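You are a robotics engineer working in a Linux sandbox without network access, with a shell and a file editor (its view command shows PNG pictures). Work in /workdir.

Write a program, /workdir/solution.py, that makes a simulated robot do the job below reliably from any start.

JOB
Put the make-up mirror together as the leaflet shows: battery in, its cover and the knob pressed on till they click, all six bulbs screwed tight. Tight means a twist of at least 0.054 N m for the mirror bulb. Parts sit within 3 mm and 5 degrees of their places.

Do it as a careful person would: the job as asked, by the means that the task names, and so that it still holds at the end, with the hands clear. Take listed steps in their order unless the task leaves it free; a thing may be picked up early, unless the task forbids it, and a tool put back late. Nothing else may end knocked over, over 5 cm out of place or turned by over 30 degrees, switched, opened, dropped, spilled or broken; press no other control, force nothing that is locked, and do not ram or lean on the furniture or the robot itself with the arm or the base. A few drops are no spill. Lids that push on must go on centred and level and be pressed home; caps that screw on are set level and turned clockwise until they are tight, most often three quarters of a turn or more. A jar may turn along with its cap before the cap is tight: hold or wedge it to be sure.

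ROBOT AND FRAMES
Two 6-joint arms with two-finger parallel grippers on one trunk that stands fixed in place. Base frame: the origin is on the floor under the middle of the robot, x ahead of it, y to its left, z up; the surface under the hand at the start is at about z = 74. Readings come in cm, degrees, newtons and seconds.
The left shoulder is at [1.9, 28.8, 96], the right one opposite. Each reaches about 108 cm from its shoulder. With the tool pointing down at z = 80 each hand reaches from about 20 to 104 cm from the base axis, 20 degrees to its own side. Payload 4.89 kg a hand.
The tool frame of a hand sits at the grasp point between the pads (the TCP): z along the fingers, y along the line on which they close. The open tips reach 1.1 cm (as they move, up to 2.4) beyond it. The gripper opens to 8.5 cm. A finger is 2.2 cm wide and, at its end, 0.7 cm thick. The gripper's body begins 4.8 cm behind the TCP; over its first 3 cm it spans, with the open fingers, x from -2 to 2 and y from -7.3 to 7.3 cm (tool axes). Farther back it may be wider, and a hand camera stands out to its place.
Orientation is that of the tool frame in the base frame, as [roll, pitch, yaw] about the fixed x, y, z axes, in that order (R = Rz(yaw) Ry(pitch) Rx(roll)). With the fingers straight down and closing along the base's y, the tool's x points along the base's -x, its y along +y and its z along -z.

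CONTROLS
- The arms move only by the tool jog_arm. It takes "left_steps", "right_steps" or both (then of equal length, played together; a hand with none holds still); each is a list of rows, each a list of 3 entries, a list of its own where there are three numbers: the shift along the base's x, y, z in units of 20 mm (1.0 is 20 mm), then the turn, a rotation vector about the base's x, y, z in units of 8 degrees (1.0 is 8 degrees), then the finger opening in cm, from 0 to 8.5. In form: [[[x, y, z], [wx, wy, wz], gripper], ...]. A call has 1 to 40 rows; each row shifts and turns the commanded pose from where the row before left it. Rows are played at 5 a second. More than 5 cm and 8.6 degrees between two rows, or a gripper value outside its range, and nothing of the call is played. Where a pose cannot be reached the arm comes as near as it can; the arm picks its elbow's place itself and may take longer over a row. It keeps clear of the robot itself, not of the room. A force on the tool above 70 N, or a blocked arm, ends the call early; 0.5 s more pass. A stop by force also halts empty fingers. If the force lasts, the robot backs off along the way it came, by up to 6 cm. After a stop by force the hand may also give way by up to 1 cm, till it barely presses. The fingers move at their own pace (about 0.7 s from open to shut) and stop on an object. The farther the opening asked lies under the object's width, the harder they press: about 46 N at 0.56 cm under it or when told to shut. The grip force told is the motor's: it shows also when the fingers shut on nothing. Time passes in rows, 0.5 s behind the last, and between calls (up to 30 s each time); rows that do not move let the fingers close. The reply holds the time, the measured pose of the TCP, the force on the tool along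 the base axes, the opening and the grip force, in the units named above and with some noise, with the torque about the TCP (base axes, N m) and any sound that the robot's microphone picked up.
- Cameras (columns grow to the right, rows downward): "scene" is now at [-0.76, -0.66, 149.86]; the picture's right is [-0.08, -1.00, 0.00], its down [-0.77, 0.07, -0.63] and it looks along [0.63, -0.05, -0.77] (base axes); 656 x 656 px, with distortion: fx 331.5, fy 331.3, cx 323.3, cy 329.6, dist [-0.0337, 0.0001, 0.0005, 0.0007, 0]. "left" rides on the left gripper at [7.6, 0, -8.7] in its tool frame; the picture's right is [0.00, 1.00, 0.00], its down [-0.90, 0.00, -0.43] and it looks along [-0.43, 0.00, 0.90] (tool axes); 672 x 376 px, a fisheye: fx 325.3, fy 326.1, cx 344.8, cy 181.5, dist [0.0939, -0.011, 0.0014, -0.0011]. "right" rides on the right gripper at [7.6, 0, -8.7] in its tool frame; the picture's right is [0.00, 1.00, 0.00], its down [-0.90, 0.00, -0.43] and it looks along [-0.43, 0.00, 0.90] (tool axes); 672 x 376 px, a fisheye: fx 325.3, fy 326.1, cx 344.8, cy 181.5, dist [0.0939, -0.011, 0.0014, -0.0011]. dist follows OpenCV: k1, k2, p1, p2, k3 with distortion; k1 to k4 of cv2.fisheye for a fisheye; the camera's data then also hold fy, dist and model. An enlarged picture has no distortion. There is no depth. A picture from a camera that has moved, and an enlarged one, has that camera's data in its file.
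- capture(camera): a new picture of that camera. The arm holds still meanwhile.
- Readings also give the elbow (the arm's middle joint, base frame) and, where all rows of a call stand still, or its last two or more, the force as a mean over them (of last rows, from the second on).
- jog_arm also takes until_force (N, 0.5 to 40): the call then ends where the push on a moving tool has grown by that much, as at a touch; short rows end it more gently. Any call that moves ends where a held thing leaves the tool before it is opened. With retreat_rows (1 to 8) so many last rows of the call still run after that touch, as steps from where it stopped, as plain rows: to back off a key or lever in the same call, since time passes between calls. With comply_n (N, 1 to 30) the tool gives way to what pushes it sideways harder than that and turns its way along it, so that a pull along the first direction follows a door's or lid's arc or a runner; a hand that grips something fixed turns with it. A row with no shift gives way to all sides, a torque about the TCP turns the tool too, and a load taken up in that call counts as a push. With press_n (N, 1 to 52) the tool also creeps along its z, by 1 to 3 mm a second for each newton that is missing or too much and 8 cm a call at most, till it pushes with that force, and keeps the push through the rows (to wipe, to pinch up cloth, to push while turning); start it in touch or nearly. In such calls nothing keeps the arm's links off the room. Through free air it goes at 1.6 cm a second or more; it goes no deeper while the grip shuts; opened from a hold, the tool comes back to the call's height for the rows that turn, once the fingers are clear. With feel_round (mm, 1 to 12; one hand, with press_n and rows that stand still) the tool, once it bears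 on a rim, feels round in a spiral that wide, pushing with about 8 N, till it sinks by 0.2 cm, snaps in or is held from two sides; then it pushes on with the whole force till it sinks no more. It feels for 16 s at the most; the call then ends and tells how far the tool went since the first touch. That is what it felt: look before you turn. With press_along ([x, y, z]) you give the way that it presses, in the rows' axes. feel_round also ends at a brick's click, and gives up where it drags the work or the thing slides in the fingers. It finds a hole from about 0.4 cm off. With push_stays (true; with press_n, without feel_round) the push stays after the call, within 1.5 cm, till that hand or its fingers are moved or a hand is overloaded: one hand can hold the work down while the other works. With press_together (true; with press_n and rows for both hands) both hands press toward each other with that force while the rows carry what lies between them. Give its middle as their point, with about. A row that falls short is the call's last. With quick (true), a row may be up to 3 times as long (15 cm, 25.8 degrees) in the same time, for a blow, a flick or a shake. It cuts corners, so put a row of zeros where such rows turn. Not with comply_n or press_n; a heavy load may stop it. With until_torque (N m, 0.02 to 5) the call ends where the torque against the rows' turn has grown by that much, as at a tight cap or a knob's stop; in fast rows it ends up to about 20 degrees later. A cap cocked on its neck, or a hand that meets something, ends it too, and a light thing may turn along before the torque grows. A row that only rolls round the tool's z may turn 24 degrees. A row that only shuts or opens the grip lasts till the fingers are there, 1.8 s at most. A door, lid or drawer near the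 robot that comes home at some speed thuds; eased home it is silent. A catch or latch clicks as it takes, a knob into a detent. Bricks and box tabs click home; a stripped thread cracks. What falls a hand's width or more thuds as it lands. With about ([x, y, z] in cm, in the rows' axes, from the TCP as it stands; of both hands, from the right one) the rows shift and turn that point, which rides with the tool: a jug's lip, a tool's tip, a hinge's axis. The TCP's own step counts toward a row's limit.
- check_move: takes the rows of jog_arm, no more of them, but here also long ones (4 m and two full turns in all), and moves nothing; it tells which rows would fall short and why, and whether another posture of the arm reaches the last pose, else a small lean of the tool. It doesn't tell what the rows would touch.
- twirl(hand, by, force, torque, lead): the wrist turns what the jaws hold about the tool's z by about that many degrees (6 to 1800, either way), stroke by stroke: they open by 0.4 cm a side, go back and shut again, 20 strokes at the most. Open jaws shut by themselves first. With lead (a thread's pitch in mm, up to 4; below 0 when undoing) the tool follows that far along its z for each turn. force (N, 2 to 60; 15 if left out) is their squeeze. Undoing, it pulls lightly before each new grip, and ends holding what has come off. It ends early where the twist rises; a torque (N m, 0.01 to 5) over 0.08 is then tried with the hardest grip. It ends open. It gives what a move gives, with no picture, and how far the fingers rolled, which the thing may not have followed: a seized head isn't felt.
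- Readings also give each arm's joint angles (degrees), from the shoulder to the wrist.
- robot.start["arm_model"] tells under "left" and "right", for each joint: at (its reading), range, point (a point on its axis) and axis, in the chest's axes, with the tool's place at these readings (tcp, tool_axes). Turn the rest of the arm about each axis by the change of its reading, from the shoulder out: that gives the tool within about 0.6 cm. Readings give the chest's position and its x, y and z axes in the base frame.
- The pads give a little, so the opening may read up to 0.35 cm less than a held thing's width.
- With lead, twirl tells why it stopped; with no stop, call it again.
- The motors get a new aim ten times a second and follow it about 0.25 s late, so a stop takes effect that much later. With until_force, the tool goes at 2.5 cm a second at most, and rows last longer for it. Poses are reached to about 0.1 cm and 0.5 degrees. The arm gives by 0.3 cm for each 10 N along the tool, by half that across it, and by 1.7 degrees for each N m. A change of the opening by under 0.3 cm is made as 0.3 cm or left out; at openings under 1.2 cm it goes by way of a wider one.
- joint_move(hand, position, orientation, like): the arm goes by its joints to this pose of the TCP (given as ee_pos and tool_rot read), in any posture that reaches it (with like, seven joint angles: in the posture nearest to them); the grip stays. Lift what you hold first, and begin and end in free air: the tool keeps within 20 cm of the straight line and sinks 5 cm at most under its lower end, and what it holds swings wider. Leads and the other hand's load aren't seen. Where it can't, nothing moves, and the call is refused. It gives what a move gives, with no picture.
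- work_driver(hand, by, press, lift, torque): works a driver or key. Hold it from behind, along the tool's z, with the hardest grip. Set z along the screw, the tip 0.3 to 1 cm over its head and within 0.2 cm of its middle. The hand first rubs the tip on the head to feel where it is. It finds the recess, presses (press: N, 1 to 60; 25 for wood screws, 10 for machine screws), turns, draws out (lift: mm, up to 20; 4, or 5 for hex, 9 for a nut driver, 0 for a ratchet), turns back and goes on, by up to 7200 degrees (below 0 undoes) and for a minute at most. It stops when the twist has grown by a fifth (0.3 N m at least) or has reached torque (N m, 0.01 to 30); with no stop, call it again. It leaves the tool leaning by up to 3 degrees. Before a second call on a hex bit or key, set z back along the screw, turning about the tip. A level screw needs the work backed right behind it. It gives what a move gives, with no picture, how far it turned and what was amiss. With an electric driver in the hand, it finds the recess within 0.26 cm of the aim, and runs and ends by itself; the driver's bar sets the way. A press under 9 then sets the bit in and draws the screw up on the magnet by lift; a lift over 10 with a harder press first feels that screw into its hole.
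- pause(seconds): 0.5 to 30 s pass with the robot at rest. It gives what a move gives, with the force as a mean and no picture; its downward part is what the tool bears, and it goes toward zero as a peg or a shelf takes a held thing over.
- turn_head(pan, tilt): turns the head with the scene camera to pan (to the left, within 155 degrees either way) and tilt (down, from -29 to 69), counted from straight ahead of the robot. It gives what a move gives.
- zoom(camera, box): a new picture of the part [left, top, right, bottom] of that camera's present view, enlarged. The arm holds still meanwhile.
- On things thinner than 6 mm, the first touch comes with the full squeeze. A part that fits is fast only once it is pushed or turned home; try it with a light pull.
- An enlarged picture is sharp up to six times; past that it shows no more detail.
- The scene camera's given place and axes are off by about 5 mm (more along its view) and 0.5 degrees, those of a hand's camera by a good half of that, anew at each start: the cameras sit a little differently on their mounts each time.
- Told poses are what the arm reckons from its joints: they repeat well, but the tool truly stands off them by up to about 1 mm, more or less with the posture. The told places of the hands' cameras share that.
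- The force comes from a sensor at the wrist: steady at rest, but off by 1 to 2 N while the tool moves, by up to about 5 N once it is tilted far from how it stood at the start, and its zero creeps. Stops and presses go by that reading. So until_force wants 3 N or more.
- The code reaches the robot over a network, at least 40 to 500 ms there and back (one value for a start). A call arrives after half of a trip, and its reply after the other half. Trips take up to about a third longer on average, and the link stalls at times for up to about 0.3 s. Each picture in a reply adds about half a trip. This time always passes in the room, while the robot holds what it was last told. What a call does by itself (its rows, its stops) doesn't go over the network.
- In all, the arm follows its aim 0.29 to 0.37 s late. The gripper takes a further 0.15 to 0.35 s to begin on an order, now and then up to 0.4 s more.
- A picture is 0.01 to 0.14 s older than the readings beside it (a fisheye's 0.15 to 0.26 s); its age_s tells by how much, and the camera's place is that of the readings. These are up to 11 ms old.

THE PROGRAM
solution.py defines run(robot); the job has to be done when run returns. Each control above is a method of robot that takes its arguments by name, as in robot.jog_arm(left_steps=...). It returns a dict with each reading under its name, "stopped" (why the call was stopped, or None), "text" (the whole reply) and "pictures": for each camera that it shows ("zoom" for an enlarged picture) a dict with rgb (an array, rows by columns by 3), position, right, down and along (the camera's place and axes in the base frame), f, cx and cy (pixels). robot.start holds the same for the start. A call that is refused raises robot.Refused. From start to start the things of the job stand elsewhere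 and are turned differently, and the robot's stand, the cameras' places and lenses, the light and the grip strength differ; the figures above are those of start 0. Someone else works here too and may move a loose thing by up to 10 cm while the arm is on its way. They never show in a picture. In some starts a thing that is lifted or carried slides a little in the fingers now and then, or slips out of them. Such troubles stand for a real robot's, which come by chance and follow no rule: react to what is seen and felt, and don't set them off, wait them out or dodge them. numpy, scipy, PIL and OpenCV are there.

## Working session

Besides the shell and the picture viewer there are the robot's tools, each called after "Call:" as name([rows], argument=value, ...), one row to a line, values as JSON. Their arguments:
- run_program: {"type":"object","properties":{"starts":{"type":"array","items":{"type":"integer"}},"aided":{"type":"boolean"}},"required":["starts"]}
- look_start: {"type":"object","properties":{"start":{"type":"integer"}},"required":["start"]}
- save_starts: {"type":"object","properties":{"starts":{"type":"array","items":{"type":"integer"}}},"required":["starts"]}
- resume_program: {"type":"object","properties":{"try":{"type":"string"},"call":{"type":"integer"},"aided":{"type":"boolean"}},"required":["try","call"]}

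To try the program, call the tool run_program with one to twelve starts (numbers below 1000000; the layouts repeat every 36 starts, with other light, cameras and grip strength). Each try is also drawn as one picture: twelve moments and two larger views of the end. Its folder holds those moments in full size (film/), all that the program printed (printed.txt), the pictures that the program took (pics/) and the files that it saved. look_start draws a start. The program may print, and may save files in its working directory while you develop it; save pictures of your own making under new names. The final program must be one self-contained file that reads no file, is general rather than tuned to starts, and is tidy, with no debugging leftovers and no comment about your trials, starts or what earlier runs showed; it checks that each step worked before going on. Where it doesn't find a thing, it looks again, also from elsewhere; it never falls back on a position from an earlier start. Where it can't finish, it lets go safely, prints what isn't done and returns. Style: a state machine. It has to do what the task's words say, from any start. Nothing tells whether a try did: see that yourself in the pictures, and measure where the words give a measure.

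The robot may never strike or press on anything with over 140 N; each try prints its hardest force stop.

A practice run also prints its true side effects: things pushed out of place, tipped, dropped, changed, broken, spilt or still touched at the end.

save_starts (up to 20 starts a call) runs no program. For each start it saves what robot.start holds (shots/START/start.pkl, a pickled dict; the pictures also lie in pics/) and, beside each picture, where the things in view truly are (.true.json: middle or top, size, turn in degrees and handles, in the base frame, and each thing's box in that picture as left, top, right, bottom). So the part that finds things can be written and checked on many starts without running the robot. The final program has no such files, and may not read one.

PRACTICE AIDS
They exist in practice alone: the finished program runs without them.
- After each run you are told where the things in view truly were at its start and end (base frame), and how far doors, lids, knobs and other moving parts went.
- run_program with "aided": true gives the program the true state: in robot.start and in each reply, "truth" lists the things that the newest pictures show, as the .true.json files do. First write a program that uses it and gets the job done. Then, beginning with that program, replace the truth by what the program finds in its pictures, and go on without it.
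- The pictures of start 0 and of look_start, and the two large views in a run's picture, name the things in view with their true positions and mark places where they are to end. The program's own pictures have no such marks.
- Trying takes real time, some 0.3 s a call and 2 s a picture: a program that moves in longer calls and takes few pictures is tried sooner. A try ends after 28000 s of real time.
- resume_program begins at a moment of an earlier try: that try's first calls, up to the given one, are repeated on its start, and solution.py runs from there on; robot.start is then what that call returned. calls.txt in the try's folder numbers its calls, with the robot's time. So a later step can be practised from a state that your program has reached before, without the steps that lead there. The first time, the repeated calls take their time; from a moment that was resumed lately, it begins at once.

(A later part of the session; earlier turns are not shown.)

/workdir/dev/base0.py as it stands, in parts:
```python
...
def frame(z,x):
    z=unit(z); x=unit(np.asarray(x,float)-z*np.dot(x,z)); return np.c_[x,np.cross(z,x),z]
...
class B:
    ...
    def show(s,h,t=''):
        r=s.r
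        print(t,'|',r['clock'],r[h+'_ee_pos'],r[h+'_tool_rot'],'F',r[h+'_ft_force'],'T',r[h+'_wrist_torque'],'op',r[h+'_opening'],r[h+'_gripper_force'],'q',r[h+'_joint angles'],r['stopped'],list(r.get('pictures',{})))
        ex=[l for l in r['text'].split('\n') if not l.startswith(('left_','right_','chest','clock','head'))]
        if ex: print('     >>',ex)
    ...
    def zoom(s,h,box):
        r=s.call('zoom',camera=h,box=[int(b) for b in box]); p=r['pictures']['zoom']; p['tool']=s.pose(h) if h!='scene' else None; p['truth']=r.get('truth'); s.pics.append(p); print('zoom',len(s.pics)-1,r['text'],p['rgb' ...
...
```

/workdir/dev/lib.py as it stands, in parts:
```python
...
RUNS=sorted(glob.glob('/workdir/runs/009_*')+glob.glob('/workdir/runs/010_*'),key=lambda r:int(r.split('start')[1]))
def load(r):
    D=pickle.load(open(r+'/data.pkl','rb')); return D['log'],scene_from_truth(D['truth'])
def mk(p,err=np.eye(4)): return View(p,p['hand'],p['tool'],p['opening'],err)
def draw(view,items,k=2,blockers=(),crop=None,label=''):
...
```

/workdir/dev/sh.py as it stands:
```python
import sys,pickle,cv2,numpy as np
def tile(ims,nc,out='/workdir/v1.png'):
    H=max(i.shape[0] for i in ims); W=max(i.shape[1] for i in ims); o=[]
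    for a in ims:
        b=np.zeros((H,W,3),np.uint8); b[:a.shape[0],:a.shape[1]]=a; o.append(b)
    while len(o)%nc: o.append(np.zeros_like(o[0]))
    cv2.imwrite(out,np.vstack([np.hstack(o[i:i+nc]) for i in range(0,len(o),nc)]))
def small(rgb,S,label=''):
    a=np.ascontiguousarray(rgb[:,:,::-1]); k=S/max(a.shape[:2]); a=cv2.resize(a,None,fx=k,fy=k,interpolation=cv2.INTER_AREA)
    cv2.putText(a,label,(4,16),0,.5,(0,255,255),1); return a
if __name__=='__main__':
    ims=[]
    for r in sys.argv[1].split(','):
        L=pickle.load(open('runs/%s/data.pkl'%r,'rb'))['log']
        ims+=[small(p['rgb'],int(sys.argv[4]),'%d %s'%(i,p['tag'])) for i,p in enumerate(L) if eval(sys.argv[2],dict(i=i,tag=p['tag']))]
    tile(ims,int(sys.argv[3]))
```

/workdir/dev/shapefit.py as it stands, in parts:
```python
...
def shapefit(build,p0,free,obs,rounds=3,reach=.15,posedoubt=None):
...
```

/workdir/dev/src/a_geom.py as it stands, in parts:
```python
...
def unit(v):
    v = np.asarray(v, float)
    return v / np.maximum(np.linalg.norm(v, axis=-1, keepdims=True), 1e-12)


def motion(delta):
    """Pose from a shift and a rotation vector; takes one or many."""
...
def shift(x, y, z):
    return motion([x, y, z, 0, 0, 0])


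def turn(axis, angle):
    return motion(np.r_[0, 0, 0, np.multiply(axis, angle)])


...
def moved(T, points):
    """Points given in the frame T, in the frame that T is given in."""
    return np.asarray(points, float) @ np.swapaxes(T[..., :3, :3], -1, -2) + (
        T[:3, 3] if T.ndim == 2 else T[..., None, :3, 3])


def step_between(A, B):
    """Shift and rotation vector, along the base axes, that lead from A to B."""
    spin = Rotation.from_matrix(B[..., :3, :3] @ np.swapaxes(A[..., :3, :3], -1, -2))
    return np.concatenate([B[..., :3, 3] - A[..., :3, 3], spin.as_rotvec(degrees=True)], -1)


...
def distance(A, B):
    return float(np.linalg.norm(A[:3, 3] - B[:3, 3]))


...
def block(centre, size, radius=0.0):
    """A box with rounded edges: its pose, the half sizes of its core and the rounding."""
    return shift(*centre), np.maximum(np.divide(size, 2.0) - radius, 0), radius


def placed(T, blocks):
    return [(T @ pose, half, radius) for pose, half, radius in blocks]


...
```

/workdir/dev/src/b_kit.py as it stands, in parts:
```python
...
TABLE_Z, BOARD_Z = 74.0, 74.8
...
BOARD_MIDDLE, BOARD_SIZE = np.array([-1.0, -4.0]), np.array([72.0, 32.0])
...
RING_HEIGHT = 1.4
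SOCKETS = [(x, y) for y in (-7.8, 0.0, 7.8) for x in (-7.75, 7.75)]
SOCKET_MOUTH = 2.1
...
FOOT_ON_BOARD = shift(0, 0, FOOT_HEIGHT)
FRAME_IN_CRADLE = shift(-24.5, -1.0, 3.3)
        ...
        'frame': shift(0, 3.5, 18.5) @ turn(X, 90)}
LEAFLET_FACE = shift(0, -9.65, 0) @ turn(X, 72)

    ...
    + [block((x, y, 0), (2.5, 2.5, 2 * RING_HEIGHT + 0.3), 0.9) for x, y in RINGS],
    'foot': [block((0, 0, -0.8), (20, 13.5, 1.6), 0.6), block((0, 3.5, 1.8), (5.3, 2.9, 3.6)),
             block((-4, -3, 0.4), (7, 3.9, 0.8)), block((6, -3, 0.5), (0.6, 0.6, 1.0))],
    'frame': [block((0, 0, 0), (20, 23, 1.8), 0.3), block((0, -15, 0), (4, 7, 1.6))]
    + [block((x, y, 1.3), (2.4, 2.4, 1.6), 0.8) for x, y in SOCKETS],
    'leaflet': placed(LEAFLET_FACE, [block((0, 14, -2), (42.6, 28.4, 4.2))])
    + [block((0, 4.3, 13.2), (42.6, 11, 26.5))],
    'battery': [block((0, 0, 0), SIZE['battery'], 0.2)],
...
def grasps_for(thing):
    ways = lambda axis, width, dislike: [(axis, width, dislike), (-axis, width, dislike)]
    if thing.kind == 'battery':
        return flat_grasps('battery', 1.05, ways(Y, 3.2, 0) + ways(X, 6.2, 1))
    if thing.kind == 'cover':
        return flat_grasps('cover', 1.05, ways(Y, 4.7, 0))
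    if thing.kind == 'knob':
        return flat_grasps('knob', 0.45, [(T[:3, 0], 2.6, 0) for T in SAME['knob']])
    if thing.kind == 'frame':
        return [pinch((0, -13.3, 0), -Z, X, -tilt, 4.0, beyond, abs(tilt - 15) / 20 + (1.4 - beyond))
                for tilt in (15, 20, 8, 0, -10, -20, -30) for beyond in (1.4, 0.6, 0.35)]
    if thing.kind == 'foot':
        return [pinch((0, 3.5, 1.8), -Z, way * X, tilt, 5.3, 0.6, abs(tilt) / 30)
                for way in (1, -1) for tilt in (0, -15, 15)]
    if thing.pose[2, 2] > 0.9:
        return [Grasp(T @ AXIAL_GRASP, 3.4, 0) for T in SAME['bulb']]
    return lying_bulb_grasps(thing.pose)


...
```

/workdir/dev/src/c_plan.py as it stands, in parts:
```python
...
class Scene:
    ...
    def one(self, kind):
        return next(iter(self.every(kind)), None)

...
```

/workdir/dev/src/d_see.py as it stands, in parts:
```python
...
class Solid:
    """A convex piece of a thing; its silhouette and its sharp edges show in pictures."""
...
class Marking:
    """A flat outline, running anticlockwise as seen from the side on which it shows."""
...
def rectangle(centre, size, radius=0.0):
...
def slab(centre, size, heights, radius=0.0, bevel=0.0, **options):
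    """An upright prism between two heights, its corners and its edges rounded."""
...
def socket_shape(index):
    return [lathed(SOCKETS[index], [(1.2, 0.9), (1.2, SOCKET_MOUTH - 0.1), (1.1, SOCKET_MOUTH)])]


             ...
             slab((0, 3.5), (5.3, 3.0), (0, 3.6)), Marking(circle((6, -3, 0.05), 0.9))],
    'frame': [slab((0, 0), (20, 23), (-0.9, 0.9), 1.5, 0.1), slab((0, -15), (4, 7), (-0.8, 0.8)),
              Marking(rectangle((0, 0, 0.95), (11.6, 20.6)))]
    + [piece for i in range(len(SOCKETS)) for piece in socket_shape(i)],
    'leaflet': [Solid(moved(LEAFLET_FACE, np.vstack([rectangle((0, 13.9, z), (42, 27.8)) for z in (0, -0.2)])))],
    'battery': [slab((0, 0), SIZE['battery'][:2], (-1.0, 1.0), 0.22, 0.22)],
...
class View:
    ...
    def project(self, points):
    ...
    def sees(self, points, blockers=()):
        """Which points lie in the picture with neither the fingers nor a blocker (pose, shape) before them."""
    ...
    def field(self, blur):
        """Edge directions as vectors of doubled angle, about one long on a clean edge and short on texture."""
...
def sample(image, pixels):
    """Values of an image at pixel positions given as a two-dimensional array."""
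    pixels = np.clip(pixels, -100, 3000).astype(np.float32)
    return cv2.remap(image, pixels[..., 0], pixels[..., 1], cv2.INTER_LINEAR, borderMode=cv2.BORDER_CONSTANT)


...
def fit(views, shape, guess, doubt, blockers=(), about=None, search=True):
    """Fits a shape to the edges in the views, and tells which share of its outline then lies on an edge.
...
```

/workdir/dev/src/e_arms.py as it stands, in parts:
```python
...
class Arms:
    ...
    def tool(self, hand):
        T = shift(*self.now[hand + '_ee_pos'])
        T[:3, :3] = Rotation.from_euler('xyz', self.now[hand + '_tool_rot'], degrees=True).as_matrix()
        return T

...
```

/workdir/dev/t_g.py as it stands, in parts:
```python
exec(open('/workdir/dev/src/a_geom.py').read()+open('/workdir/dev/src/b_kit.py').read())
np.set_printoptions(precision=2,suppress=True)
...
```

View /workdir/v1.png

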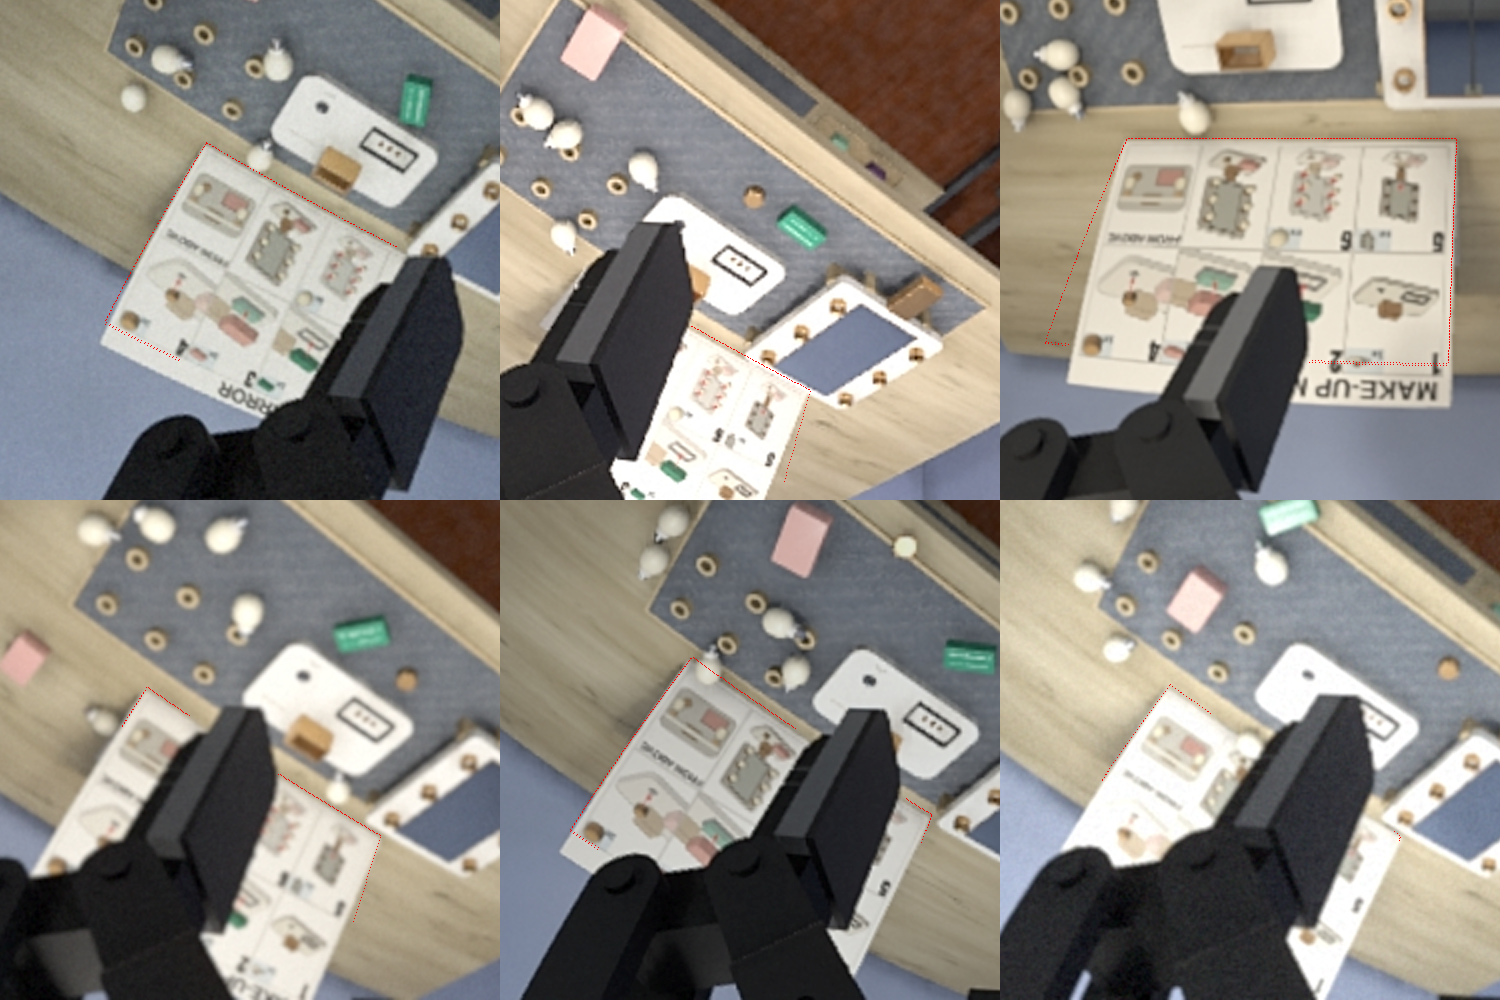

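```bash
cd /workdir; cat > dev/t_v7.py <<'E'
exec(open('/workdir/dev/lib.py').read()); exec(open('/workdir/dev/shapefit.py').read())
C=pickle.load(open('/workdir/dev/cal.pkl','rb'))
obs=[];ims=[]
def leaf(p): return [Solid(moved(shift(0,p['y'],0)@turn(X,p['a']*10),np.vstack([rectangle((0,p['h']/2,z),(p['w'],p['h'])) for z in (0,-.1)])))]
LP=dict(y=-9.65,a=5.5,h=32.3,w=42)
for r in RUNS:
    L,sc=load(r)
    for p in L:
        v=mk(p,C[r,p['hand']][0])
        if p['tag'] in('park','kit','surveyL','surveyR'): obs.append([v,sc.one('leaflet').pose,[]])
LP=shapefit(leaf,LP,list(LP),obs,reach=.8,rounds=3,posedoubt=(.1,.1,0,0,0,.5))
LP=shapefit(leaf,LP,list(LP),obs,reach=.3,rounds=2,posedoubt=(.1,.1,0,0,0,.5))
tile([draw(v,[(leaf(LP),T)],2,crop=500) for v,T,_ in obs if v.tool[2,3]>125][:8],4)
E
python dev/t_v7.py
```

```text
med res 0.069 {'y': -9.33, 'a': 5.58, 'h': 32.19, 'w': 42.09}
med res 0.037 {'y': -9.32, 'a': 5.67, 'h': 32.24, 'w': 42.09}
```

View /workdir/v1.png

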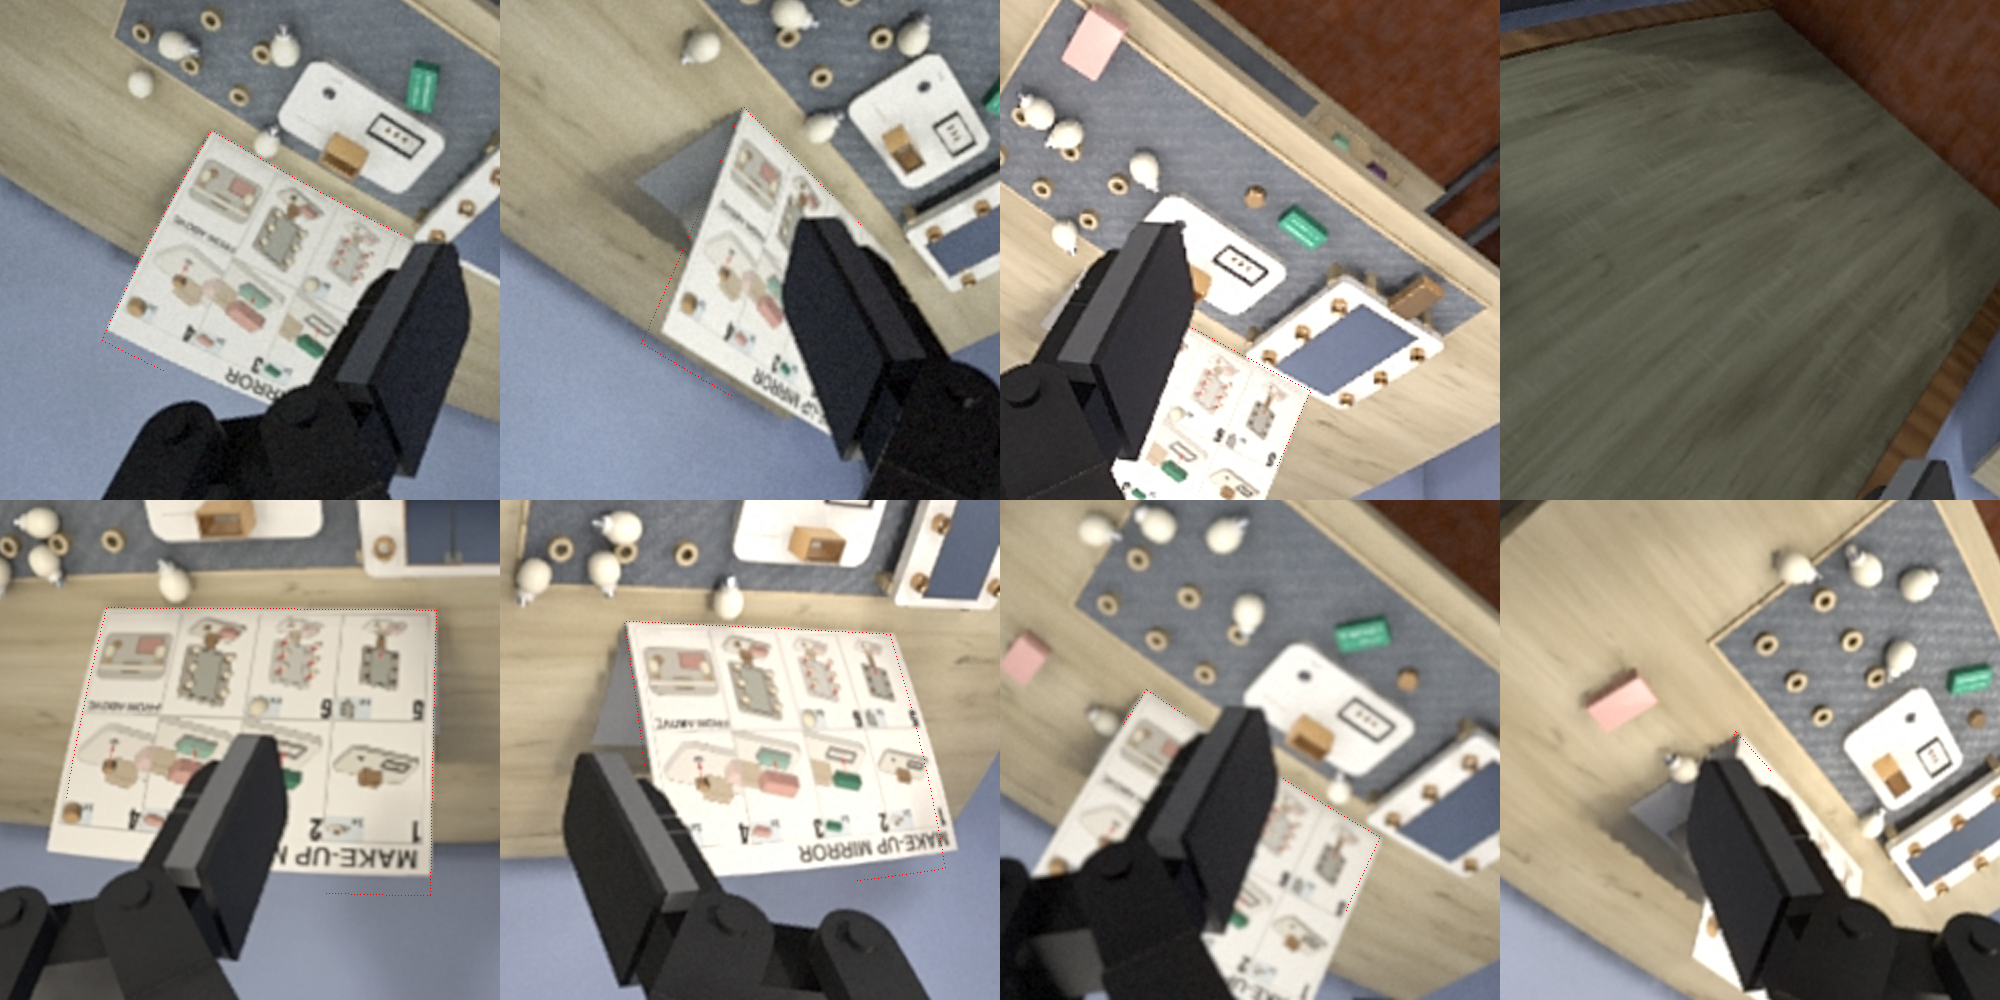

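```bash
cd /workdir; sed -i 's/LP=dict(y=-9.65,a=5.5,h=32.3,w=42)/LP=dict(y=-9.4,a=6.2,h=29.7,w=42)/' dev/t_v7.py; python dev/t_v7.py
```

```text
med res 0.036 {'y': -9.27, 'a': 6.06, 'h': 29.72, 'w': 42.39}
med res 0.026 {'y': -9.26, 'a': 6.05, 'h': 29.7, 'w': 42.45}
```

```bash
cd /workdir; for r in runs/00[4-8]*; do echo == $r; head -c 1800 $r/printed.txt; done; ls runs/008_start13 runs/008_start13/pics | head -50
```

```text
== runs/004_start2
== runs/005_start2
move err [ 0.    0.08 -0.08] | 4.1 [31.9, 1.58, 83.97] [-180.0, -0.1, 66.0] F [0.7, -0.1, 0.4] T [0.0, 0.11, 0.02] op 5.23 0.1 q [41.2, 13.5, 0.0, 124.6, 138.0, 90.1, -72.7] None []
     >> ["left joints allow a turn about the tool's z of: [100.0, -240.0]"]
move err [-0.03 -0.07  0.03] | 6.0 [31.87, 1.43, 78.08] [-180.0, -0.1, 66.2] F [-0.1, -0.6, 0.2] T [0.06, -0.01, 0.0] op 5.23 0.0 q [41.3, 21.4, 0.0, 126.7, 148.0, 90.1, -72.5] None []
     >> ["left joints allow a turn about the tool's z of: [100.0, -240.0]"]
move err [-0.03  0.04 -0.07] | 7.3 [31.87, 1.54, 77.98] [-180.0, -0.1, 65.7] F [-0.2, -0.5, 0.3] T [0.06, -0.02, 0.0] op 5.23 0.1 q [41.2, 21.5, 0.0, 126.8, 148.3, 90.1, -73.1] None []
     >> ["left joints allow a turn about the tool's z of: [100.0, -240.0]"]
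grip | 9.2 [31.87, 1.53, 78.0] [-180.0, -0.1, 65.7] F [0.3, -0.8, 0.6] T [0.11, 0.0, 0.0] op 3.19 48.7 q [41.3, 21.5, 0.0, 126.8, 148.2, 90.1, -73.1] None []
     >> ["left joints allow a turn about the tool's z of: [100.0, -240.0]"]
move err [-0.01  0.02  0.05] | 10.6 [31.89, 1.52, 84.1] [-179.8, 0.3, 66.2] F [0.1, -0.1, -1.0] T [0.01, 0.01, 0.0] op 3.19 49.2 q [41.0, 13.3, 0.0, 124.5, 137.7, 89.7, -72.8] None []
     >> ["left joints allow a turn about the tool's z of: [100.0, -240.0]"]
zoom 0 3.06 times; it has an f, cx and cy of its own (672, 672, 3) 995.5 335.1 103.0
[([31.9, 1.5, 81.9], -114.0, 0)]
move err [ 0.05 -0.03  0.03] | 13.0 [46.67, 16.97, 84.68] [179.6, 0.1, 90.0] F [-0.2, -0.5, -0.5] T [0.06, -0.03, -0.01] op 3.19 48.5 q [15.3, 12.2, 0.0, 124.9, 137.5, 90.0, -74.7] None []
     >> ["left joints allow a turn about the tool's z of: [100.0, -250.0]"]
move err [-0.05  0.06 -0.02] | 14.3 [46.58, 17.06, 82.13] [-179.9, 0.2, 90.0] F [-0.2, 0.1, -0.2] T [-0.02, -0.03, 0.01] op 3.19 49.6 q [15.2, == runs/006_start2
move err [ 0.05 -0.03 -0.04] | 3.3 [46.55, 16.97, 85.96] [-180.0, 0.3, -90.1] F [0.0, -0.4, 0.2] T [0.06, -0.01, 0.01] op 8.52 0.1 q [15.5, 10.7, 0.0, 124.0, 134.7, 90.3, 105.4] None []
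     >> ["left joints allow a turn about the tool's z of: [280.0, -70.0]"]
[0. 0. 0.] 1 0 err [ 0.05 -0.05 -0.01] [ 0.3 -0.  -0.2] [ 0.17  0.11 -0.12 -0.11  0.3  -0.03]
[0. 0. 0.] 1 5 err [ 0.05 -0.05 -0.01] [ 0.3 -0.  -0.2] [ 0.17  0.11 -0.12 -0.11  0.3  -0.03]
[0.03 0.   0.  ] 1 0 err [ 0.08 -0.01  0.01] [ 0.3 -0.  -0.2] [ 0.18  0.18 -0.18 -0.1   0.3  -0.02]
[0.03 0.   0.  ] 1 0 err [ 0.05 -0.01  0.01] [ 0.3 -0.  -0.2] [ 0.19  0.15 -0.14 -0.09  0.3  -0.01]
[0.03 0.   0.  ] 1 0 err [ 0.02 -0.01  0.01] [ 0.3 -0.  -0.2] [ 0.2   0.12 -0.1  -0.08  0.3  -0.  ]
[0.03 0.   0.  ] 1 0 err [-0.01 -0.01  0.01] [ 0.3 -0.  -0.2] [ 0.21  0.09 -0.06 -0.07  0.3   0.01]
[0.03 0.   0.  ] 1 0 err [ 0.07 -0.01  0.01] [ 0.3 -0.  -0.2] [ 0.12  0.16 -0.12 -0.06  0.3  -0.08]
[-0.03  0.    0.  ] 1 0 err [ 0.1  -0.01  0.01] [ 0.3 -0.  -0.2] [ 0.11  0.19 -0.16 -0.07  0.3  -0.09]
[-0.03  0.    0.  ] 1 0 err [ 0.04 -0.02  0.  ] [ 0.3 -0.  -0.2] [ 0.2   0.12 -0.1  -0.08  0.3  -0.  ]
[-0.03  0.    0.  ] 1 0 err [ 0.07 -0.02  0.  ] [ 0.3 -0.  -0.2] [ 0.19  0.15 -0.14 -0.09  0.3  -0.01]
[-0.03  0.    0.  ] 1 0 err [ 0.1  -0.02  0.  ] [ 0.3 -0.  -0.2] [ 0.18  0.18 -0.18 -0.1   0.3  -0.02]
[-0.03  0.    0.  ] 1 0 err [ 0.01 -0.04 -0.01] [ 0.3 -0.  -0.2] [ 0.17  0.11 -0.12 -0.01  0.3  -0.03]
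[0.   0.05 0.  ] 1 2 err [ 0.01 -0.09 -0.01] [ 0.3 -0.  -0.2] [ 0.23  0.14 -0.16 -0.02  0.3   0.03]
[0.   0.05 0.  ] 1 2 err [ 0.1  -0.03 -0.02] [ 0.3 -0.  -0.2] [ 0.19  0.18 -0.2  -0.02  0.3  -0.01]
[0.   0.05 0.  ] 1 2 err [ 0.1  -0.08 -0.02] [ 0.3 -0.  -0.2] [ 0.25  0.21 -0.24 -0.03  0.3   0.05]
[0.   0.05 0.  ] 1 2 err [ 0.09 -0.0== runs/007_start12
{'name': 'mirror bulb', 'centre': [71.4, -14.9, 77.8], 'size': [3.4, 3.4, 5.5], 'yaw': -135.0, 'tilt': 0, 'foot_top_z': [75.0, 80.5]}
move err [-0.03  0.09 -0.02] | 2.5 [54.97, -44.91, 104.98] [179.9, 0.1, -180.0] F [0.4, 0.2, 0.1] T [0.0, 0.06, 0.0] op 8.52 0.0 q [-19.3, -1.3, 0.0, 105.0, 103.9, 89.9, -19.3] None []
     >> ["right joints allow a turn about the tool's z of: [190.0, -150.0]"]
move err [-0.11 -0.02 -0.05] | 5.8 [71.29, -14.92, 87.55] [179.9, 0.1, 150.3] F [-0.4, -0.1, 0.1] T [0.02, -0.05, 0.01] op 6.03 0.0 q [32.2, 59.9, 0.0, 38.4, 98.3, 90.1, 2.5] None []
     >> ["left joints allow a turn about the tool's z of: [170.0, -170.0]"]
zoom 0 3.17 times; it has an f, cx and cy of its own (672, 672, 3) 1032.4 335.1 271.5
move err [ 0.08  0.01 -0.04] | 7.8 [71.48, -14.89, 79.56] [-180.0, 0.1, 149.8] F [-0.2, -0.3, 0.1] T [0.05, -0.02, 0.0] op 6.03 0.1 q [32.1, 63.7, 0.0, 42.8, 106.5, 90.0, 1.9] None []
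     >> ["left joints allow a turn about the tool's z of: [170.0, -170.0]"]
zoom 1 3.06 times; it has an f, cx and cy of its own (672, 672, 3) 995.5 335.1 103.0
grip | 9.9 [71.5, -14.89, 79.61] [-179.8, -0.2, 149.8] F [-0.2, -0.5, 0.1] T [0.08, -0.01, -0.01] op 3.36 18.9 q [32.0, 63.8, 0.0, 42.3, 106.0, 89.8, 1.9] None []
     >> ["left joints allow a turn about the tool's z of: [170.0, -170.0]"]
still {} | 11.2 [71.5, -14.89, 79.61] [-179.8, -0.2, 149.8] F [-0.1, -0.3, -0.2] T [0.06, -0.01, 0.0] op 3.36 17.7 q [32.0, 63.8, 0.0, 42.3, 106.0, 89.8, 1.9] None []
     >> ["left joints allow a turn about the tool's z of: [170.0, -170.0]"]
move err [ 0.01 -0.01 -0.08] | 12.7 [71.41, -14.91, 87.52] [180.0, 0.1, 149.8] F [0.0, -0.8, 0.0] T [0.12, 0.0, -0.02] op 3.36 18.0 q [32.1, 60.0, 0.0, 38.1, 98.2, 90.0, 2.0] None []
     >> ["left joints allow a turn about the tool== runs/008_start13
move err [-0.09 -0.1  -0.11] | 3.8 [44.91, -35.1, 104.89] [179.9, 0.1, -179.9] F [-1.0, 0.7, 0.1] T [-0.09, -0.15, 0.0] op 8.52 0.0 q [-9.8, -15.4, 0.0, 116.9, 101.6, 89.8, -9.9] None []
     >> ["right joints allow a turn about the tool's z of: [180.0, -160.0]"]
[-76.   -16.54 142.    35.46 -14.    -0.  ]
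jpath [-76.  -16.5 142.   35.5 -14.   -0. ] | 11.7 [48.0, 58.04, 104.01] [-49.6, -90.0, -130.6] F [-1.5, -1.3, -1.3] T [0.1, -0.19, 0.15] op 8.52 0.1 q [-76.1, -16.4, 0.0, 141.9, 35.6, -13.7, 0.1] None []
     >> ["left joints allow a turn about the tool's z of: [170.0, -170.0]"]
 [ 48.   50.2 102.7] [-67.87 -25.66 149.11  33.45 -22.13  -0.  ] every row is in reach
 [ 46.   50.2 102.7] [-76.26 -31.65 151.44  29.8  -13.74  -0.  ] every row is in reach
 [ 44.   50.2 102.7] [-87.31 -39.15 153.65  24.51  -2.69  -0.  ] left hand would fall short: row 1 (row 1: the arm would meet the robot's body; short by 1.1 cm and 0.0 degrees; no clear posture reaches the last pose from here; it does with the tool turned by [0.0, -11.0, -11.0] degrees about the base axes)
 [48.  50.2 94.9] [-67.87  -9.16 156.65  57.49 -22.13  -0.  ] every row is in reach
 [46.  50.2 94.9] [-76.26 -14.34 159.77  55.42 -13.74  -0.  ] left hand would fall short: row 1 (row 1: the arm would meet the robot's body; short by 1.8 cm and 0.0 degrees; no clear posture reaches the last pose from here; it does with the tool turned by [0.0, -11.0, -11.0] degrees about the base axes)
 [44.  50.2 94.9] [-87.31 -21.59 162.95  51.36  -2.69  -0.  ] left hand would fall short: row 1 (row 1: the arm would meet the robot's body; short by 3.8 cm and 0.0 degrees; no clear posture reaches the last pose from here; it does with the tool turned by [0.0, -11.0, -11.0] degrees about the base axes)
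 [48.  50.2 87.1] [-67.87  18.55 16runs/008_start13:
calls.txt
film
film.png
pics
pics.pkl
printed.txt
solution.py

runs/008_start13/pics:
000_left.json
000_left.png
000_right.json
000_right.png
000_scene.json
000_scene.png
029_scene.json
029_scene.png
036_zoom.json
036_zoom.png
038_zoom.json
038_zoom.png
043_zoom.json
043_zoom.png
046_zoom.json
046_zoom.pnghead: cannot open 'runs/004_start2/printed.txt' for reading: No such file or directory
```

```bash
cd /workdir; grep -h "grip" runs/008_start13/printed.txt | cut -c1-200; cat dev/e4.py | head -70; cat > dev/t_a.py <<'E'
exec(open('/workdir/dev/lib.py').read())
fs=sorted(glob.glob('/workdir/runs/008_start13/pics/*zoom.png'))
tile([cv2.resize(cv2.imread(f),(500,500)) for f in fs],4)
E
python dev/t_a.py
```

```text
grip | 31.9 [48.04, 19.97, 99.99] [179.9, 0.2, 179.8] F [-0.1, 0.4, -0.2] T [-0.05, -0.01, 0.01] op 8.52 0.0 q [11.3, -1.3, 0.0, 112.8, 111.6, 90.1, 11.2] None []
grip | 34.6 [48.04, 19.97, 99.99] [179.9, 0.1, 180.0] F [-0.2, 0.3, -0.1] T [-0.04, -0.01, 0.01] op 3.4 0.0 q [11.3, -1.3, 0.0, 112.8, 111.6, 90.1, 11.3] None []
grip | 41.7 [48.02, 19.96, 99.98] [-180.0, 0.1, 90.1] F [-0.2, -0.2, 0.2] T [0.03, -0.03, 0.0] op 8.48 0.1 q [11.2, -1.4, 0.0, 112.8, 111.5, 89.9, -78.7] None []
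grip | 44.1 [48.02, 19.96, 99.98] [-180.0, 0.1, 90.1] F [-0.3, 0.0, 0.1] T [0.01, -0.03, 0.0] op 3.4 0.0 q [11.2, -1.4, 0.0, 112.8, 111.5, 89.9, -78.7] None []
def jpath(b,h,qa,qb,g=None):
    n=int(np.abs(np.array(qb)-qa).max()/3)+2; rows=[]
    p0,R0=b.pose(h)
    for t in np.linspace(0,1,n)[1:]:
        p,R,_=fk(h,qa+(np.array(qb)-qa)*t)
        rows.append([((p-p0)/2).tolist(),(Rot.from_matrix(R@R0.T).as_rotvec(degrees=True)/8).tolist(),b.g[h]]); p0,R0=p,R
    for i in range(0,len(rows),40): b.call('jog_arm',**{h+'_steps':rows[i:i+40]})
    b.show(h,'jpath %s'%np.round(qb,1))
def chk(b,h,p,R,tag=''):
    p0,R0=b.pose(h)
    r=b.robot.check_move(**{h+'_steps':[[((p-p0)/2).tolist(),(Rot.from_matrix(R@R0.T).as_rotvec(degrees=True)/8).tolist(),b.g[h]]]})
    print(tag,p,ik(h,p,R,True),r['text'][:300])
def run(robot):
    b=B(robot); h='left'
    b.move('right',[45,-35,105])
    # through the wrist singularity by rows
    qb=ik(h,np.array([48,58,104.]),frame([1,0,0],UP),True); print(qb)
    jpath(b,h,q6(b.r,h),qb)
    for y in (50.2,65.8):
        for z in (102.7,94.9,87.1):
            for x in (48,46,44):
                chk(b,h,np.array([x,y,z]),frame([1,0,0],UP))
    for y in (25.8,10.2):
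        for z in (87.1,):
            for x in (43,41,39):
                chk(b,h,np.array([x,y,z]),frame([1,0,0],UP))
    b.cap('scene')
    jpath(b,h,q6(b.r,h),ik(h,np.array([48,20,100.]),down(180),False))
    # look at the left gripper from the right hand
    for az in (180,90):
      b.move(h,[48,20,100],down(az))
      p,R=lookpose([48,20,106],38,90,35); b.move('right',p,R)
      for g in (8.5,3.4):
        grip(b,h,g); q=b.zoom('right',[205,41,485,321]); q['other']=b.pose(h)
    b.save()
```

View /workdir/v1.png

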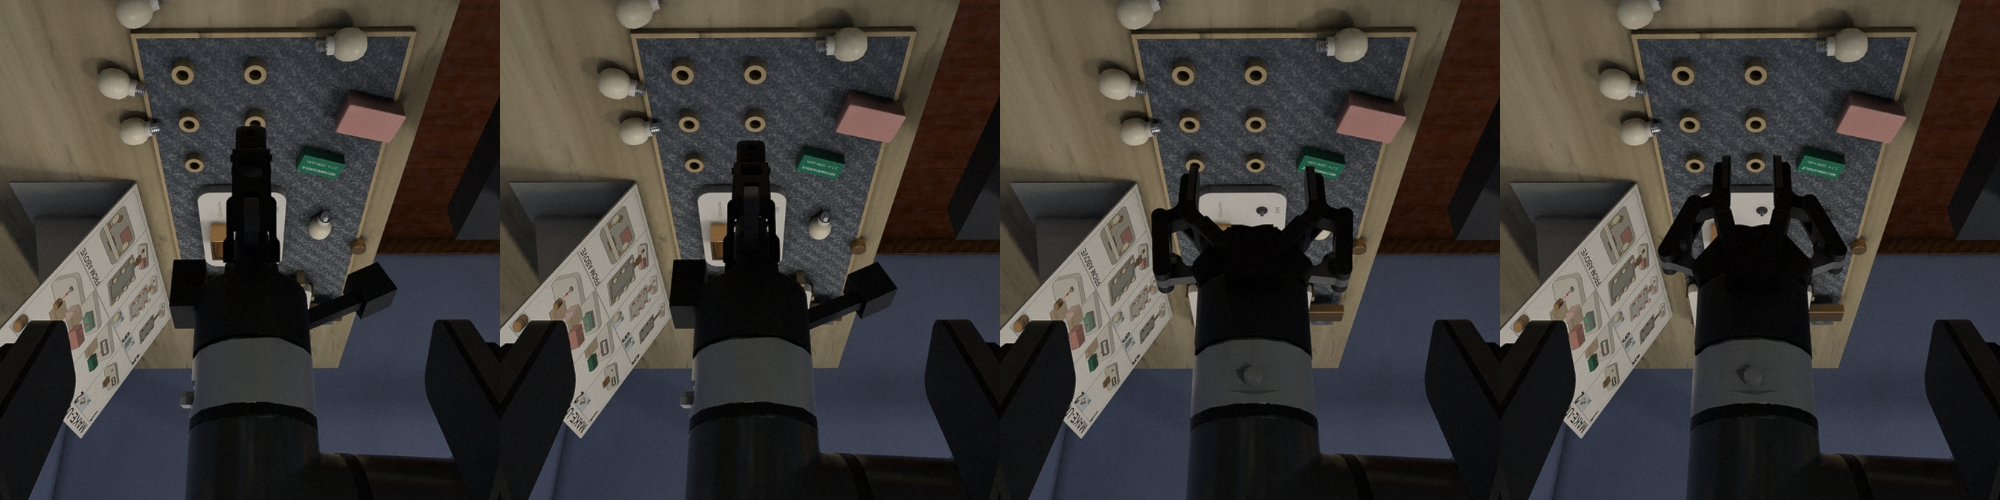

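```bash
cd /workdir; grep -h "^grip" runs/00[357]*/printed.txt | sed 's/F \[.*\] op/op/' | cut -c1-130; python - <<'E'
import json,glob
for s in (13,):
    for f in glob.glob(f'shots/{s}/pics/*scene*.true.json')+glob.glob(f'shots/{s}/*scene*.true.json'):
        for t in json.load(open(f)) if isinstance(json.load(open(f)),list) else json.load(open(f))['things']: print(t)
E
```

```text
grip | 9.2 [31.87, 1.53, 78.0] [-180.0, -0.1, 65.7] op 3.19 48.7 q [41.3, 21.5, 0.0, 126.8, 148.2, 90.1, -73.1] None []
grip | 34.1 [46.76, 17.0, 80.18] [178.7, -0.1, 89.9] op 4.73 0.1 q [15.5, 18.1, 0.0, 127.3, 146.6, 90.4, -74.7] None []
grip | 43.8 [40.49, -13.55, 77.93] [180.0, 0.1, 74.8] op 4.68 48.6 q [46.3, 37.7, 0.0, 96.8, 134.6, 89.9, -58.9] None []
grip | 69.5 [46.59, 16.97, 80.01] [179.4, 0.1, 89.9] op 6.24 0.1 q [15.4, 18.2, 0.0, 127.3, 146.0, 90.0, -74.8] None []
grip | 79.7 [32.65, 10.77, 77.61] [-179.7, -0.3, 180.0] op 2.59 49.1 q [30.3, 15.5, 0.0, 138.1, 153.5, 89.6, 30.2] None []
grip | 105.6 [46.66, 6.99, 78.91] [-180.0, 0.0, 90.1] op 4.08 0.1 q [26.3, 25.5, 0.0, 117.3, 142.8, 90.0, -63.7] None []
grip | 9.9 [71.5, -14.89, 79.61] [-179.8, -0.2, 149.8] op 3.36 18.9 q [32.0, 63.8, 0.0, 42.3, 106.0, 89.8, 1.9] None []
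{'name': 'mirror battery', 'centre': [38.4, 42.4, 75.8], 'size': [6.2, 3.2, 2.0], 'yaw': -18.0, 'tilt': 0, 'foot_top_z': [74.8, 76.8], 'box': [303, 341, 328, 362]}
{'name': 'mirror frame', 'centre': [45.0, 82.5, 78.7], 'size': [20.0, 30.0, 3.0], 'yaw': -90.0, 'tilt': 0, 'foot_top_z': [77.2, 80.2], 'box': [194, 258, 288, 302]}
{'name': 'battery cover', 'centre': [33.0, 34.2, 76.0], 'size': [7.7, 4.7, 2.5], 'yaw': -15.0, 'tilt': 0, 'foot_top_z': [74.8, 77.3], 'box': [313, 365, 343, 397]}
{'name': 'dimmer knob', 'centre': [29.7, 63.2, 75.6], 'size': [2.6, 2.6, 1.7], 'yaw': -103.0, 'tilt': 0, 'foot_top_z': [74.8, 76.5]}
{'name': 'mirror bulb', 'centre': [36.8, 55.7, 76.5], 'size': [3.4, 3.4, 5.5], 'yaw': -39.0, 'tilt': 90, 'foot_top_z': [74.8, 78.2]}
{'name': 'mirror bulb', 'centre': [38.1, 23.5, 76.5], 'size': [3.4, 3.4, 5.5], 'yaw': 27.0, 'tilt': 90, 'foot_top_z': [74.8, 78.2], 'box': [362, 380, 379, 400]}
{'name': 'mirror bulb', 'centre': [63.4, 29.3, 75.7], 'size': [3.4, 3.4, 5.5], 'yaw': 163.0, 'tilt': 90, 'foot_top_z': [74.0, 77.4], 'box': [395, 315, 413, 328]}
{'name': 'mirror bulb', 'centre': [62.5, 36.3, 75.7], 'size': [3.4, 3.4, 5.5], 'yaw': -24.0, 'tilt': 91, 'foot_top_z': [73.9, 77.5], 'box': [377, 305, 389, 320]}
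{'name': 'mirror bulb', 'centre': [59.3, 19.3, 75.5], 'size': [3.4, 3.4, 5.5], 'yaw': -91.0, 'tilt': 69, 'foot_top_z': [72.3, 78.8], 'box': [421, 338, 434, 357]}
{'name': 'mirror bulb', 'centre': [48.2, 11.3, 75.5], 'size': [3.4, 3.4, 5.5], 'yaw': 179.0, 'tilt': 69, 'foot_top_z': [72.3, 78.8], 'box': [423, 384, 446, 399]}
{'name': 'mirror foot', 'centre': [49.5, 58.0, 77.4], 'size': [20.0, 13.5, 5.2], 'yaw': -90.0, 'tilt': 0, 'foot_top_z': [74.8, 80.0], 'box': [283, 280, 336, 332]}
{'name': 'mirror parts board', 'centre': [45.5, 59.0, 76.0], 'size': [72.0, 32.0, 4.0], 'yaw': -90.0, 'tilt': 0, 'foot_top_z': [74.0, 78.0], 'box': [178, 266, 418, 419]}
{'name': 'mirror leaflet', 'centre': [74.9, 68.9, 87.3], 'size': [42.0, 19.3, 26.5], 'yaw': -90.0, 'tilt': 0, 'foot_top_z': [74.0, 100.5], 'box': [283, 166, 393, 295]}
```

```bash
cd /workdir; python - <<'E'
p='dev/src/b_kit.py'; s=open(p).read()
s=s.replace("for x in (-7.75, 7.75)]","for x in (-7.6, 7.6)]")
s=s.replace("LEAFLET_FACE = shift(0, -9.65, 0) @ turn(X, 72)","LEAFLET_FACE = shift(0, -9.3, 0) @ turn(X, 60)\nSTEM_WIDTH = 3.7")
s=s.replace("""placed(LEAFLET_FACE, [block((0, 14, -2), (42.6, 28.4, 4.2))])
    + [block((0, 4.3, 13.2), (42.6, 11, 26.5))],""","""placed(LEAFLET_FACE, [block((0, 14.85, -1.4), (42.8, 30.2, 3.2)), block((0, 10, -4), (42.8, 20, 8))])
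    + [block((0, 6, 10), (42.8, 8, 20)), block((0, 7, 13.2), (42.8, 3.4, 26.5))],""")
s=s.replace("block((0, -15, 0), (4, 7, 1.6))","block((0, -15, 0), (STEM_WIDTH, 7, 1.8))").replace("-Z, X, -tilt, 4.0, beyond","-Z, X, -tilt, STEM_WIDTH, beyond")
s=s.replace("block((0, 3.5, 1.8), (5.3, 2.9, 3.6))","block((0, 3.5, 1.8), (5.3, 3.0, 3.6))")
open(p,'w').write(s)
p='dev/src/d_see.py'; s=open(p).read()
s=s.replace("(-0.9, 0.9), 1.5, 0.1), slab((0, -15), (4, 7), (-0.8, 0.8)),","(-0.9, 0.9), 1.2, 0.1), slab((0, -15), (STEM_WIDTH, 7), (-0.9, 0.9), 0.1, 0.1),").replace("(11.6, 20.6)","(11.2, 20.4)")
s=s.replace("[(1.2, 0.9), (1.2, SOCKET_MOUTH - 0.1), (1.1, SOCKET_MOUTH)]","[(1.16, 0.9), (1.16, SOCKET_MOUTH - 0.08), (1.08, SOCKET_MOUTH)]")
s=s.replace("rectangle((0, 13.9, z), (42, 27.8)) for z in (0, -0.2)","rectangle((0, 14.85, z), (42.3, 29.7)) for z in (0, -0.1)")
open(p,'w').write(s)
E
cat > dev/src/da_find.py <<'E'


# ---------------------------------------------------------------- finding things

COUNT = {'cover': 1, 'battery': 1, 'bulb': 6, 'knob': 1}
RESTING_HEIGHT = {'battery': 1.0, 'cover': 1.25, 'knob': 0.85, 'bulb': 1.7}
GOOD_FIT = 0.42


def shifted(shape, T):
    """The outlines of a shape's pieces at another pose in the same frame."""
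    return [Solid(moved(T, piece.points)) if isinstance(piece, Solid) else Marking(moved(T, piece.ends[:, 0]))
            for piece in shape]


def find_board(views):
    """The board's pose, from the outlines of mat, foot and frame; None if they do not show."""
    flat = [Marking(rectangle((*BOARD_MIDDLE, 0), BOARD_SIZE - 1.0)),
            Marking(moved(FOOT_ON_BOARD, rectangle((0, 0, 0), (20, 13.5), 2.25))),
            Marking(moved(FRAME_IN_CRADLE, rectangle((0, 0, 0.9), (20, 23), 1.2))),
            Marking(moved(FRAME_IN_CRADLE, rectangle((0, 0, 0.9), (11.2, 20.4))))]
    ends = np.vstack([piece.ends for piece in flat])
    points = np.vstack([a + (b - a) * np.arange(0.5, int(np.linalg.norm(b - a) / 6))[:, None]
                        / max(int(np.linalg.norm(b - a) / 6), 1) for a, b in ends])
    return flat, points
E
rm dev/src/da_find.py; cat > dev/t_f1.py <<'E'
exec(open('/workdir/dev/lib.py').read())
KIT=[Marking(rectangle((*BOARD_MIDDLE, 0), BOARD_SIZE - 1.0)),
            Marking(moved(FOOT_ON_BOARD, rectangle((0, 0, 0), (20, 13.5), 2.25))),
            Marking(moved(FRAME_IN_CRADLE, rectangle((0, 0, 0.9), (20, 23), 1.2))),
            Marking(moved(FRAME_IN_CRADLE, rectangle((0, 0, 0.9), (11.2, 20.4))))]
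def plan_field(view,z,step):
    xs,ys=np.arange(-10,150,step),np.arange(-90,130,step)
    P=np.stack([*np.meshgrid(xs,ys),np.full((len(ys),len(xs)),z)],-1)
    seen=view.sees(P.reshape(-1,3)).reshape(P.shape[:2])
    img=sample(cv2.GaussianBlur(view.channels,(0,0),1.5),view.project(P))
    f=edge_field(img,1.0)*cv2.erode(seen.astype(np.uint8),np.ones((5,5)))[...,None]
    return f
def edge_field(ch,blur):
    smooth = cv2.GaussianBlur(ch, (0, 0), max(0.5 * blur, 0.8))
    dx, dy = (cv2.Sobel(smooth, cv2.CV_32F, *order, scale=1 / 8) for order in ((1, 0), (0, 1)))
    tensor = np.dstack([(dx * dx - dy * dy).sum(2), 2 * (dx * dy).sum(2), (dx * dx + dy * dy).sum(2)])
    tensor = cv2.GaussianBlur(tensor, (0, 0), 0.6 * blur)
    faint = 0.07 * (smooth[..., 0] + 25) / max(blur, 1.5)
    return tensor[..., :2] / (tensor[..., 2] + faint ** 2)[..., None]
for r in RUNS:
    L,sc=load(r); V=[mk(p) for p in L if p['tag']=='park']; t0=time.time()
    B=sc.one('board').pose
    # direct search
    out=[]
    grid=np.array([(x,y,BOARD_Z,0,0,0) for x in np.arange(25,110,2.5) for y in np.arange(-60,85,2.5)])
    pts=[];nrm=[]
    for m in KIT:
        for a,b in m.ends:
            n=int(np.linalg.norm(b-a)/6.5)
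            for k in range(n): pts.append(a+(b-a)*(k+.5)/n); nrm.append(unit(b-a))
    pts=np.array(pts);tan=np.array(nrm)
    best=[]
    for yaw in range(0,360,5):
        T=motion(grid)@turn(Z,yaw); s=0
        for v in V:
            px=v.project(moved(T,pts)); t=unit(v.project(moved(T,pts+.1*tan))-px); f=sample(v.field(6),px)
            s=s-(f[...,0]*(t[...,0]**2-t[...,1]**2)+f[...,1]*2*t[...,0]*t[...,1]).mean(1)
        k=s.argmax(); best.append((s[k]/2,T[k]))
    best.sort(key=lambda b:-b[0]); t1=time.time()
    far=[b for b in best if distance(b[1],B)>6 or abs(step_between(b[1],B)[5])>12][0]
    T,q=fit(V,KIT,best[0][1],(2,2,0,0,0,3))
    print(r[-7:],len(pts),'%.2f wrong %.2f'%(best[0][0],far[0]),step_between(B,best[0][1])[[0,1,5]],step_between(B,T)[[0,1,5]],'%.2f %.1fs %.1fs'%(q,t1-t0,time.time()-t1))
E
python dev/t_f1.py
```

```text
_start0 52 0.65 wrong 0.45 [ 0.4  0.  -0. ] [-0.13  0.11 -0.  ] 0.74 2.5s 0.2s
_start1 52 0.52 wrong 0.39 [-0.2 -0.6 -0. ] [ 0.45 -0.26 -0.38] 0.67 2.2s 0.2s
_start2 52 0.65 wrong 0.34 [ 0.5 -0.5 -0. ] [-0.07  0.07  0.26] 0.73 2.2s 0.2s
_start3 52 0.65 wrong 0.47 [-0.6 -0.1 -0. ] [-0.38  0.56  0.28] 0.70 2.4s 0.2s
_start4 52 0.60 wrong 0.38 [-0.6 -0.6 -0. ] [-0.15 -0.16 -0.04] 0.72 2.4s 0.2s
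_start5 52 0.54 wrong 0.35 [-0.6 -1.  -0. ] [-0.18 -0.46 -0.5 ] 0.56 2.4s 0.2s
_start6 52 0.56 wrong 0.34 [ 0.5 -0.5 -0. ] [-0.01 -0.41 -0.94] 0.64 2.3s 0.2s
_start9 52 0.70 wrong 0.43 [ 0.5 -0.5 -0. ] [-0.42 -0.1  -0.16] 0.75 2.3s 0.2s
start11 52 0.43 wrong 0.37 [ 0.5 -0.5 -0. ] [-0.33 -0.83 -0.13] 0.68 2.4s 0.2s
start12 52 0.53 wrong 0.41 [-0.6 -1.  -0. ] [-0.28 -0.28  0.03] 0.71 2.5s 0.2s
start13 52 0.29 wrong 0.29 [ 28.   -0.5 -80. ] [ 26.6    0.27 -79.22] 0.13 2.4s 0.2s
start16 52 0.52 wrong 0.36 [-2.1  0.  -0. ] [-0.02 -0.62 -0.33] 0.54 2.6s 0.2s
```

```bash
cd /workdir; cat > dev/t_a.py <<'E'
exec(open('/workdir/dev/lib.py').read())
ims=[]
for r in RUNS[6:]:
    L,sc=load(r)
    for p in L:
        if p['tag']=='park': 
            a=p['rgb'][:,:,::-1].copy(); cv2.putText(a,r.split('start')[1]+p['hand'],(4,16),0,.5,(0,255,255),1); ims.append(cv2.resize(a,None,fx=.7,fy=.7,interpolation=cv2.INTER_AREA))
tile(ims[:12],4)
E
python dev/t_a.py
```

```text
(no output)
```

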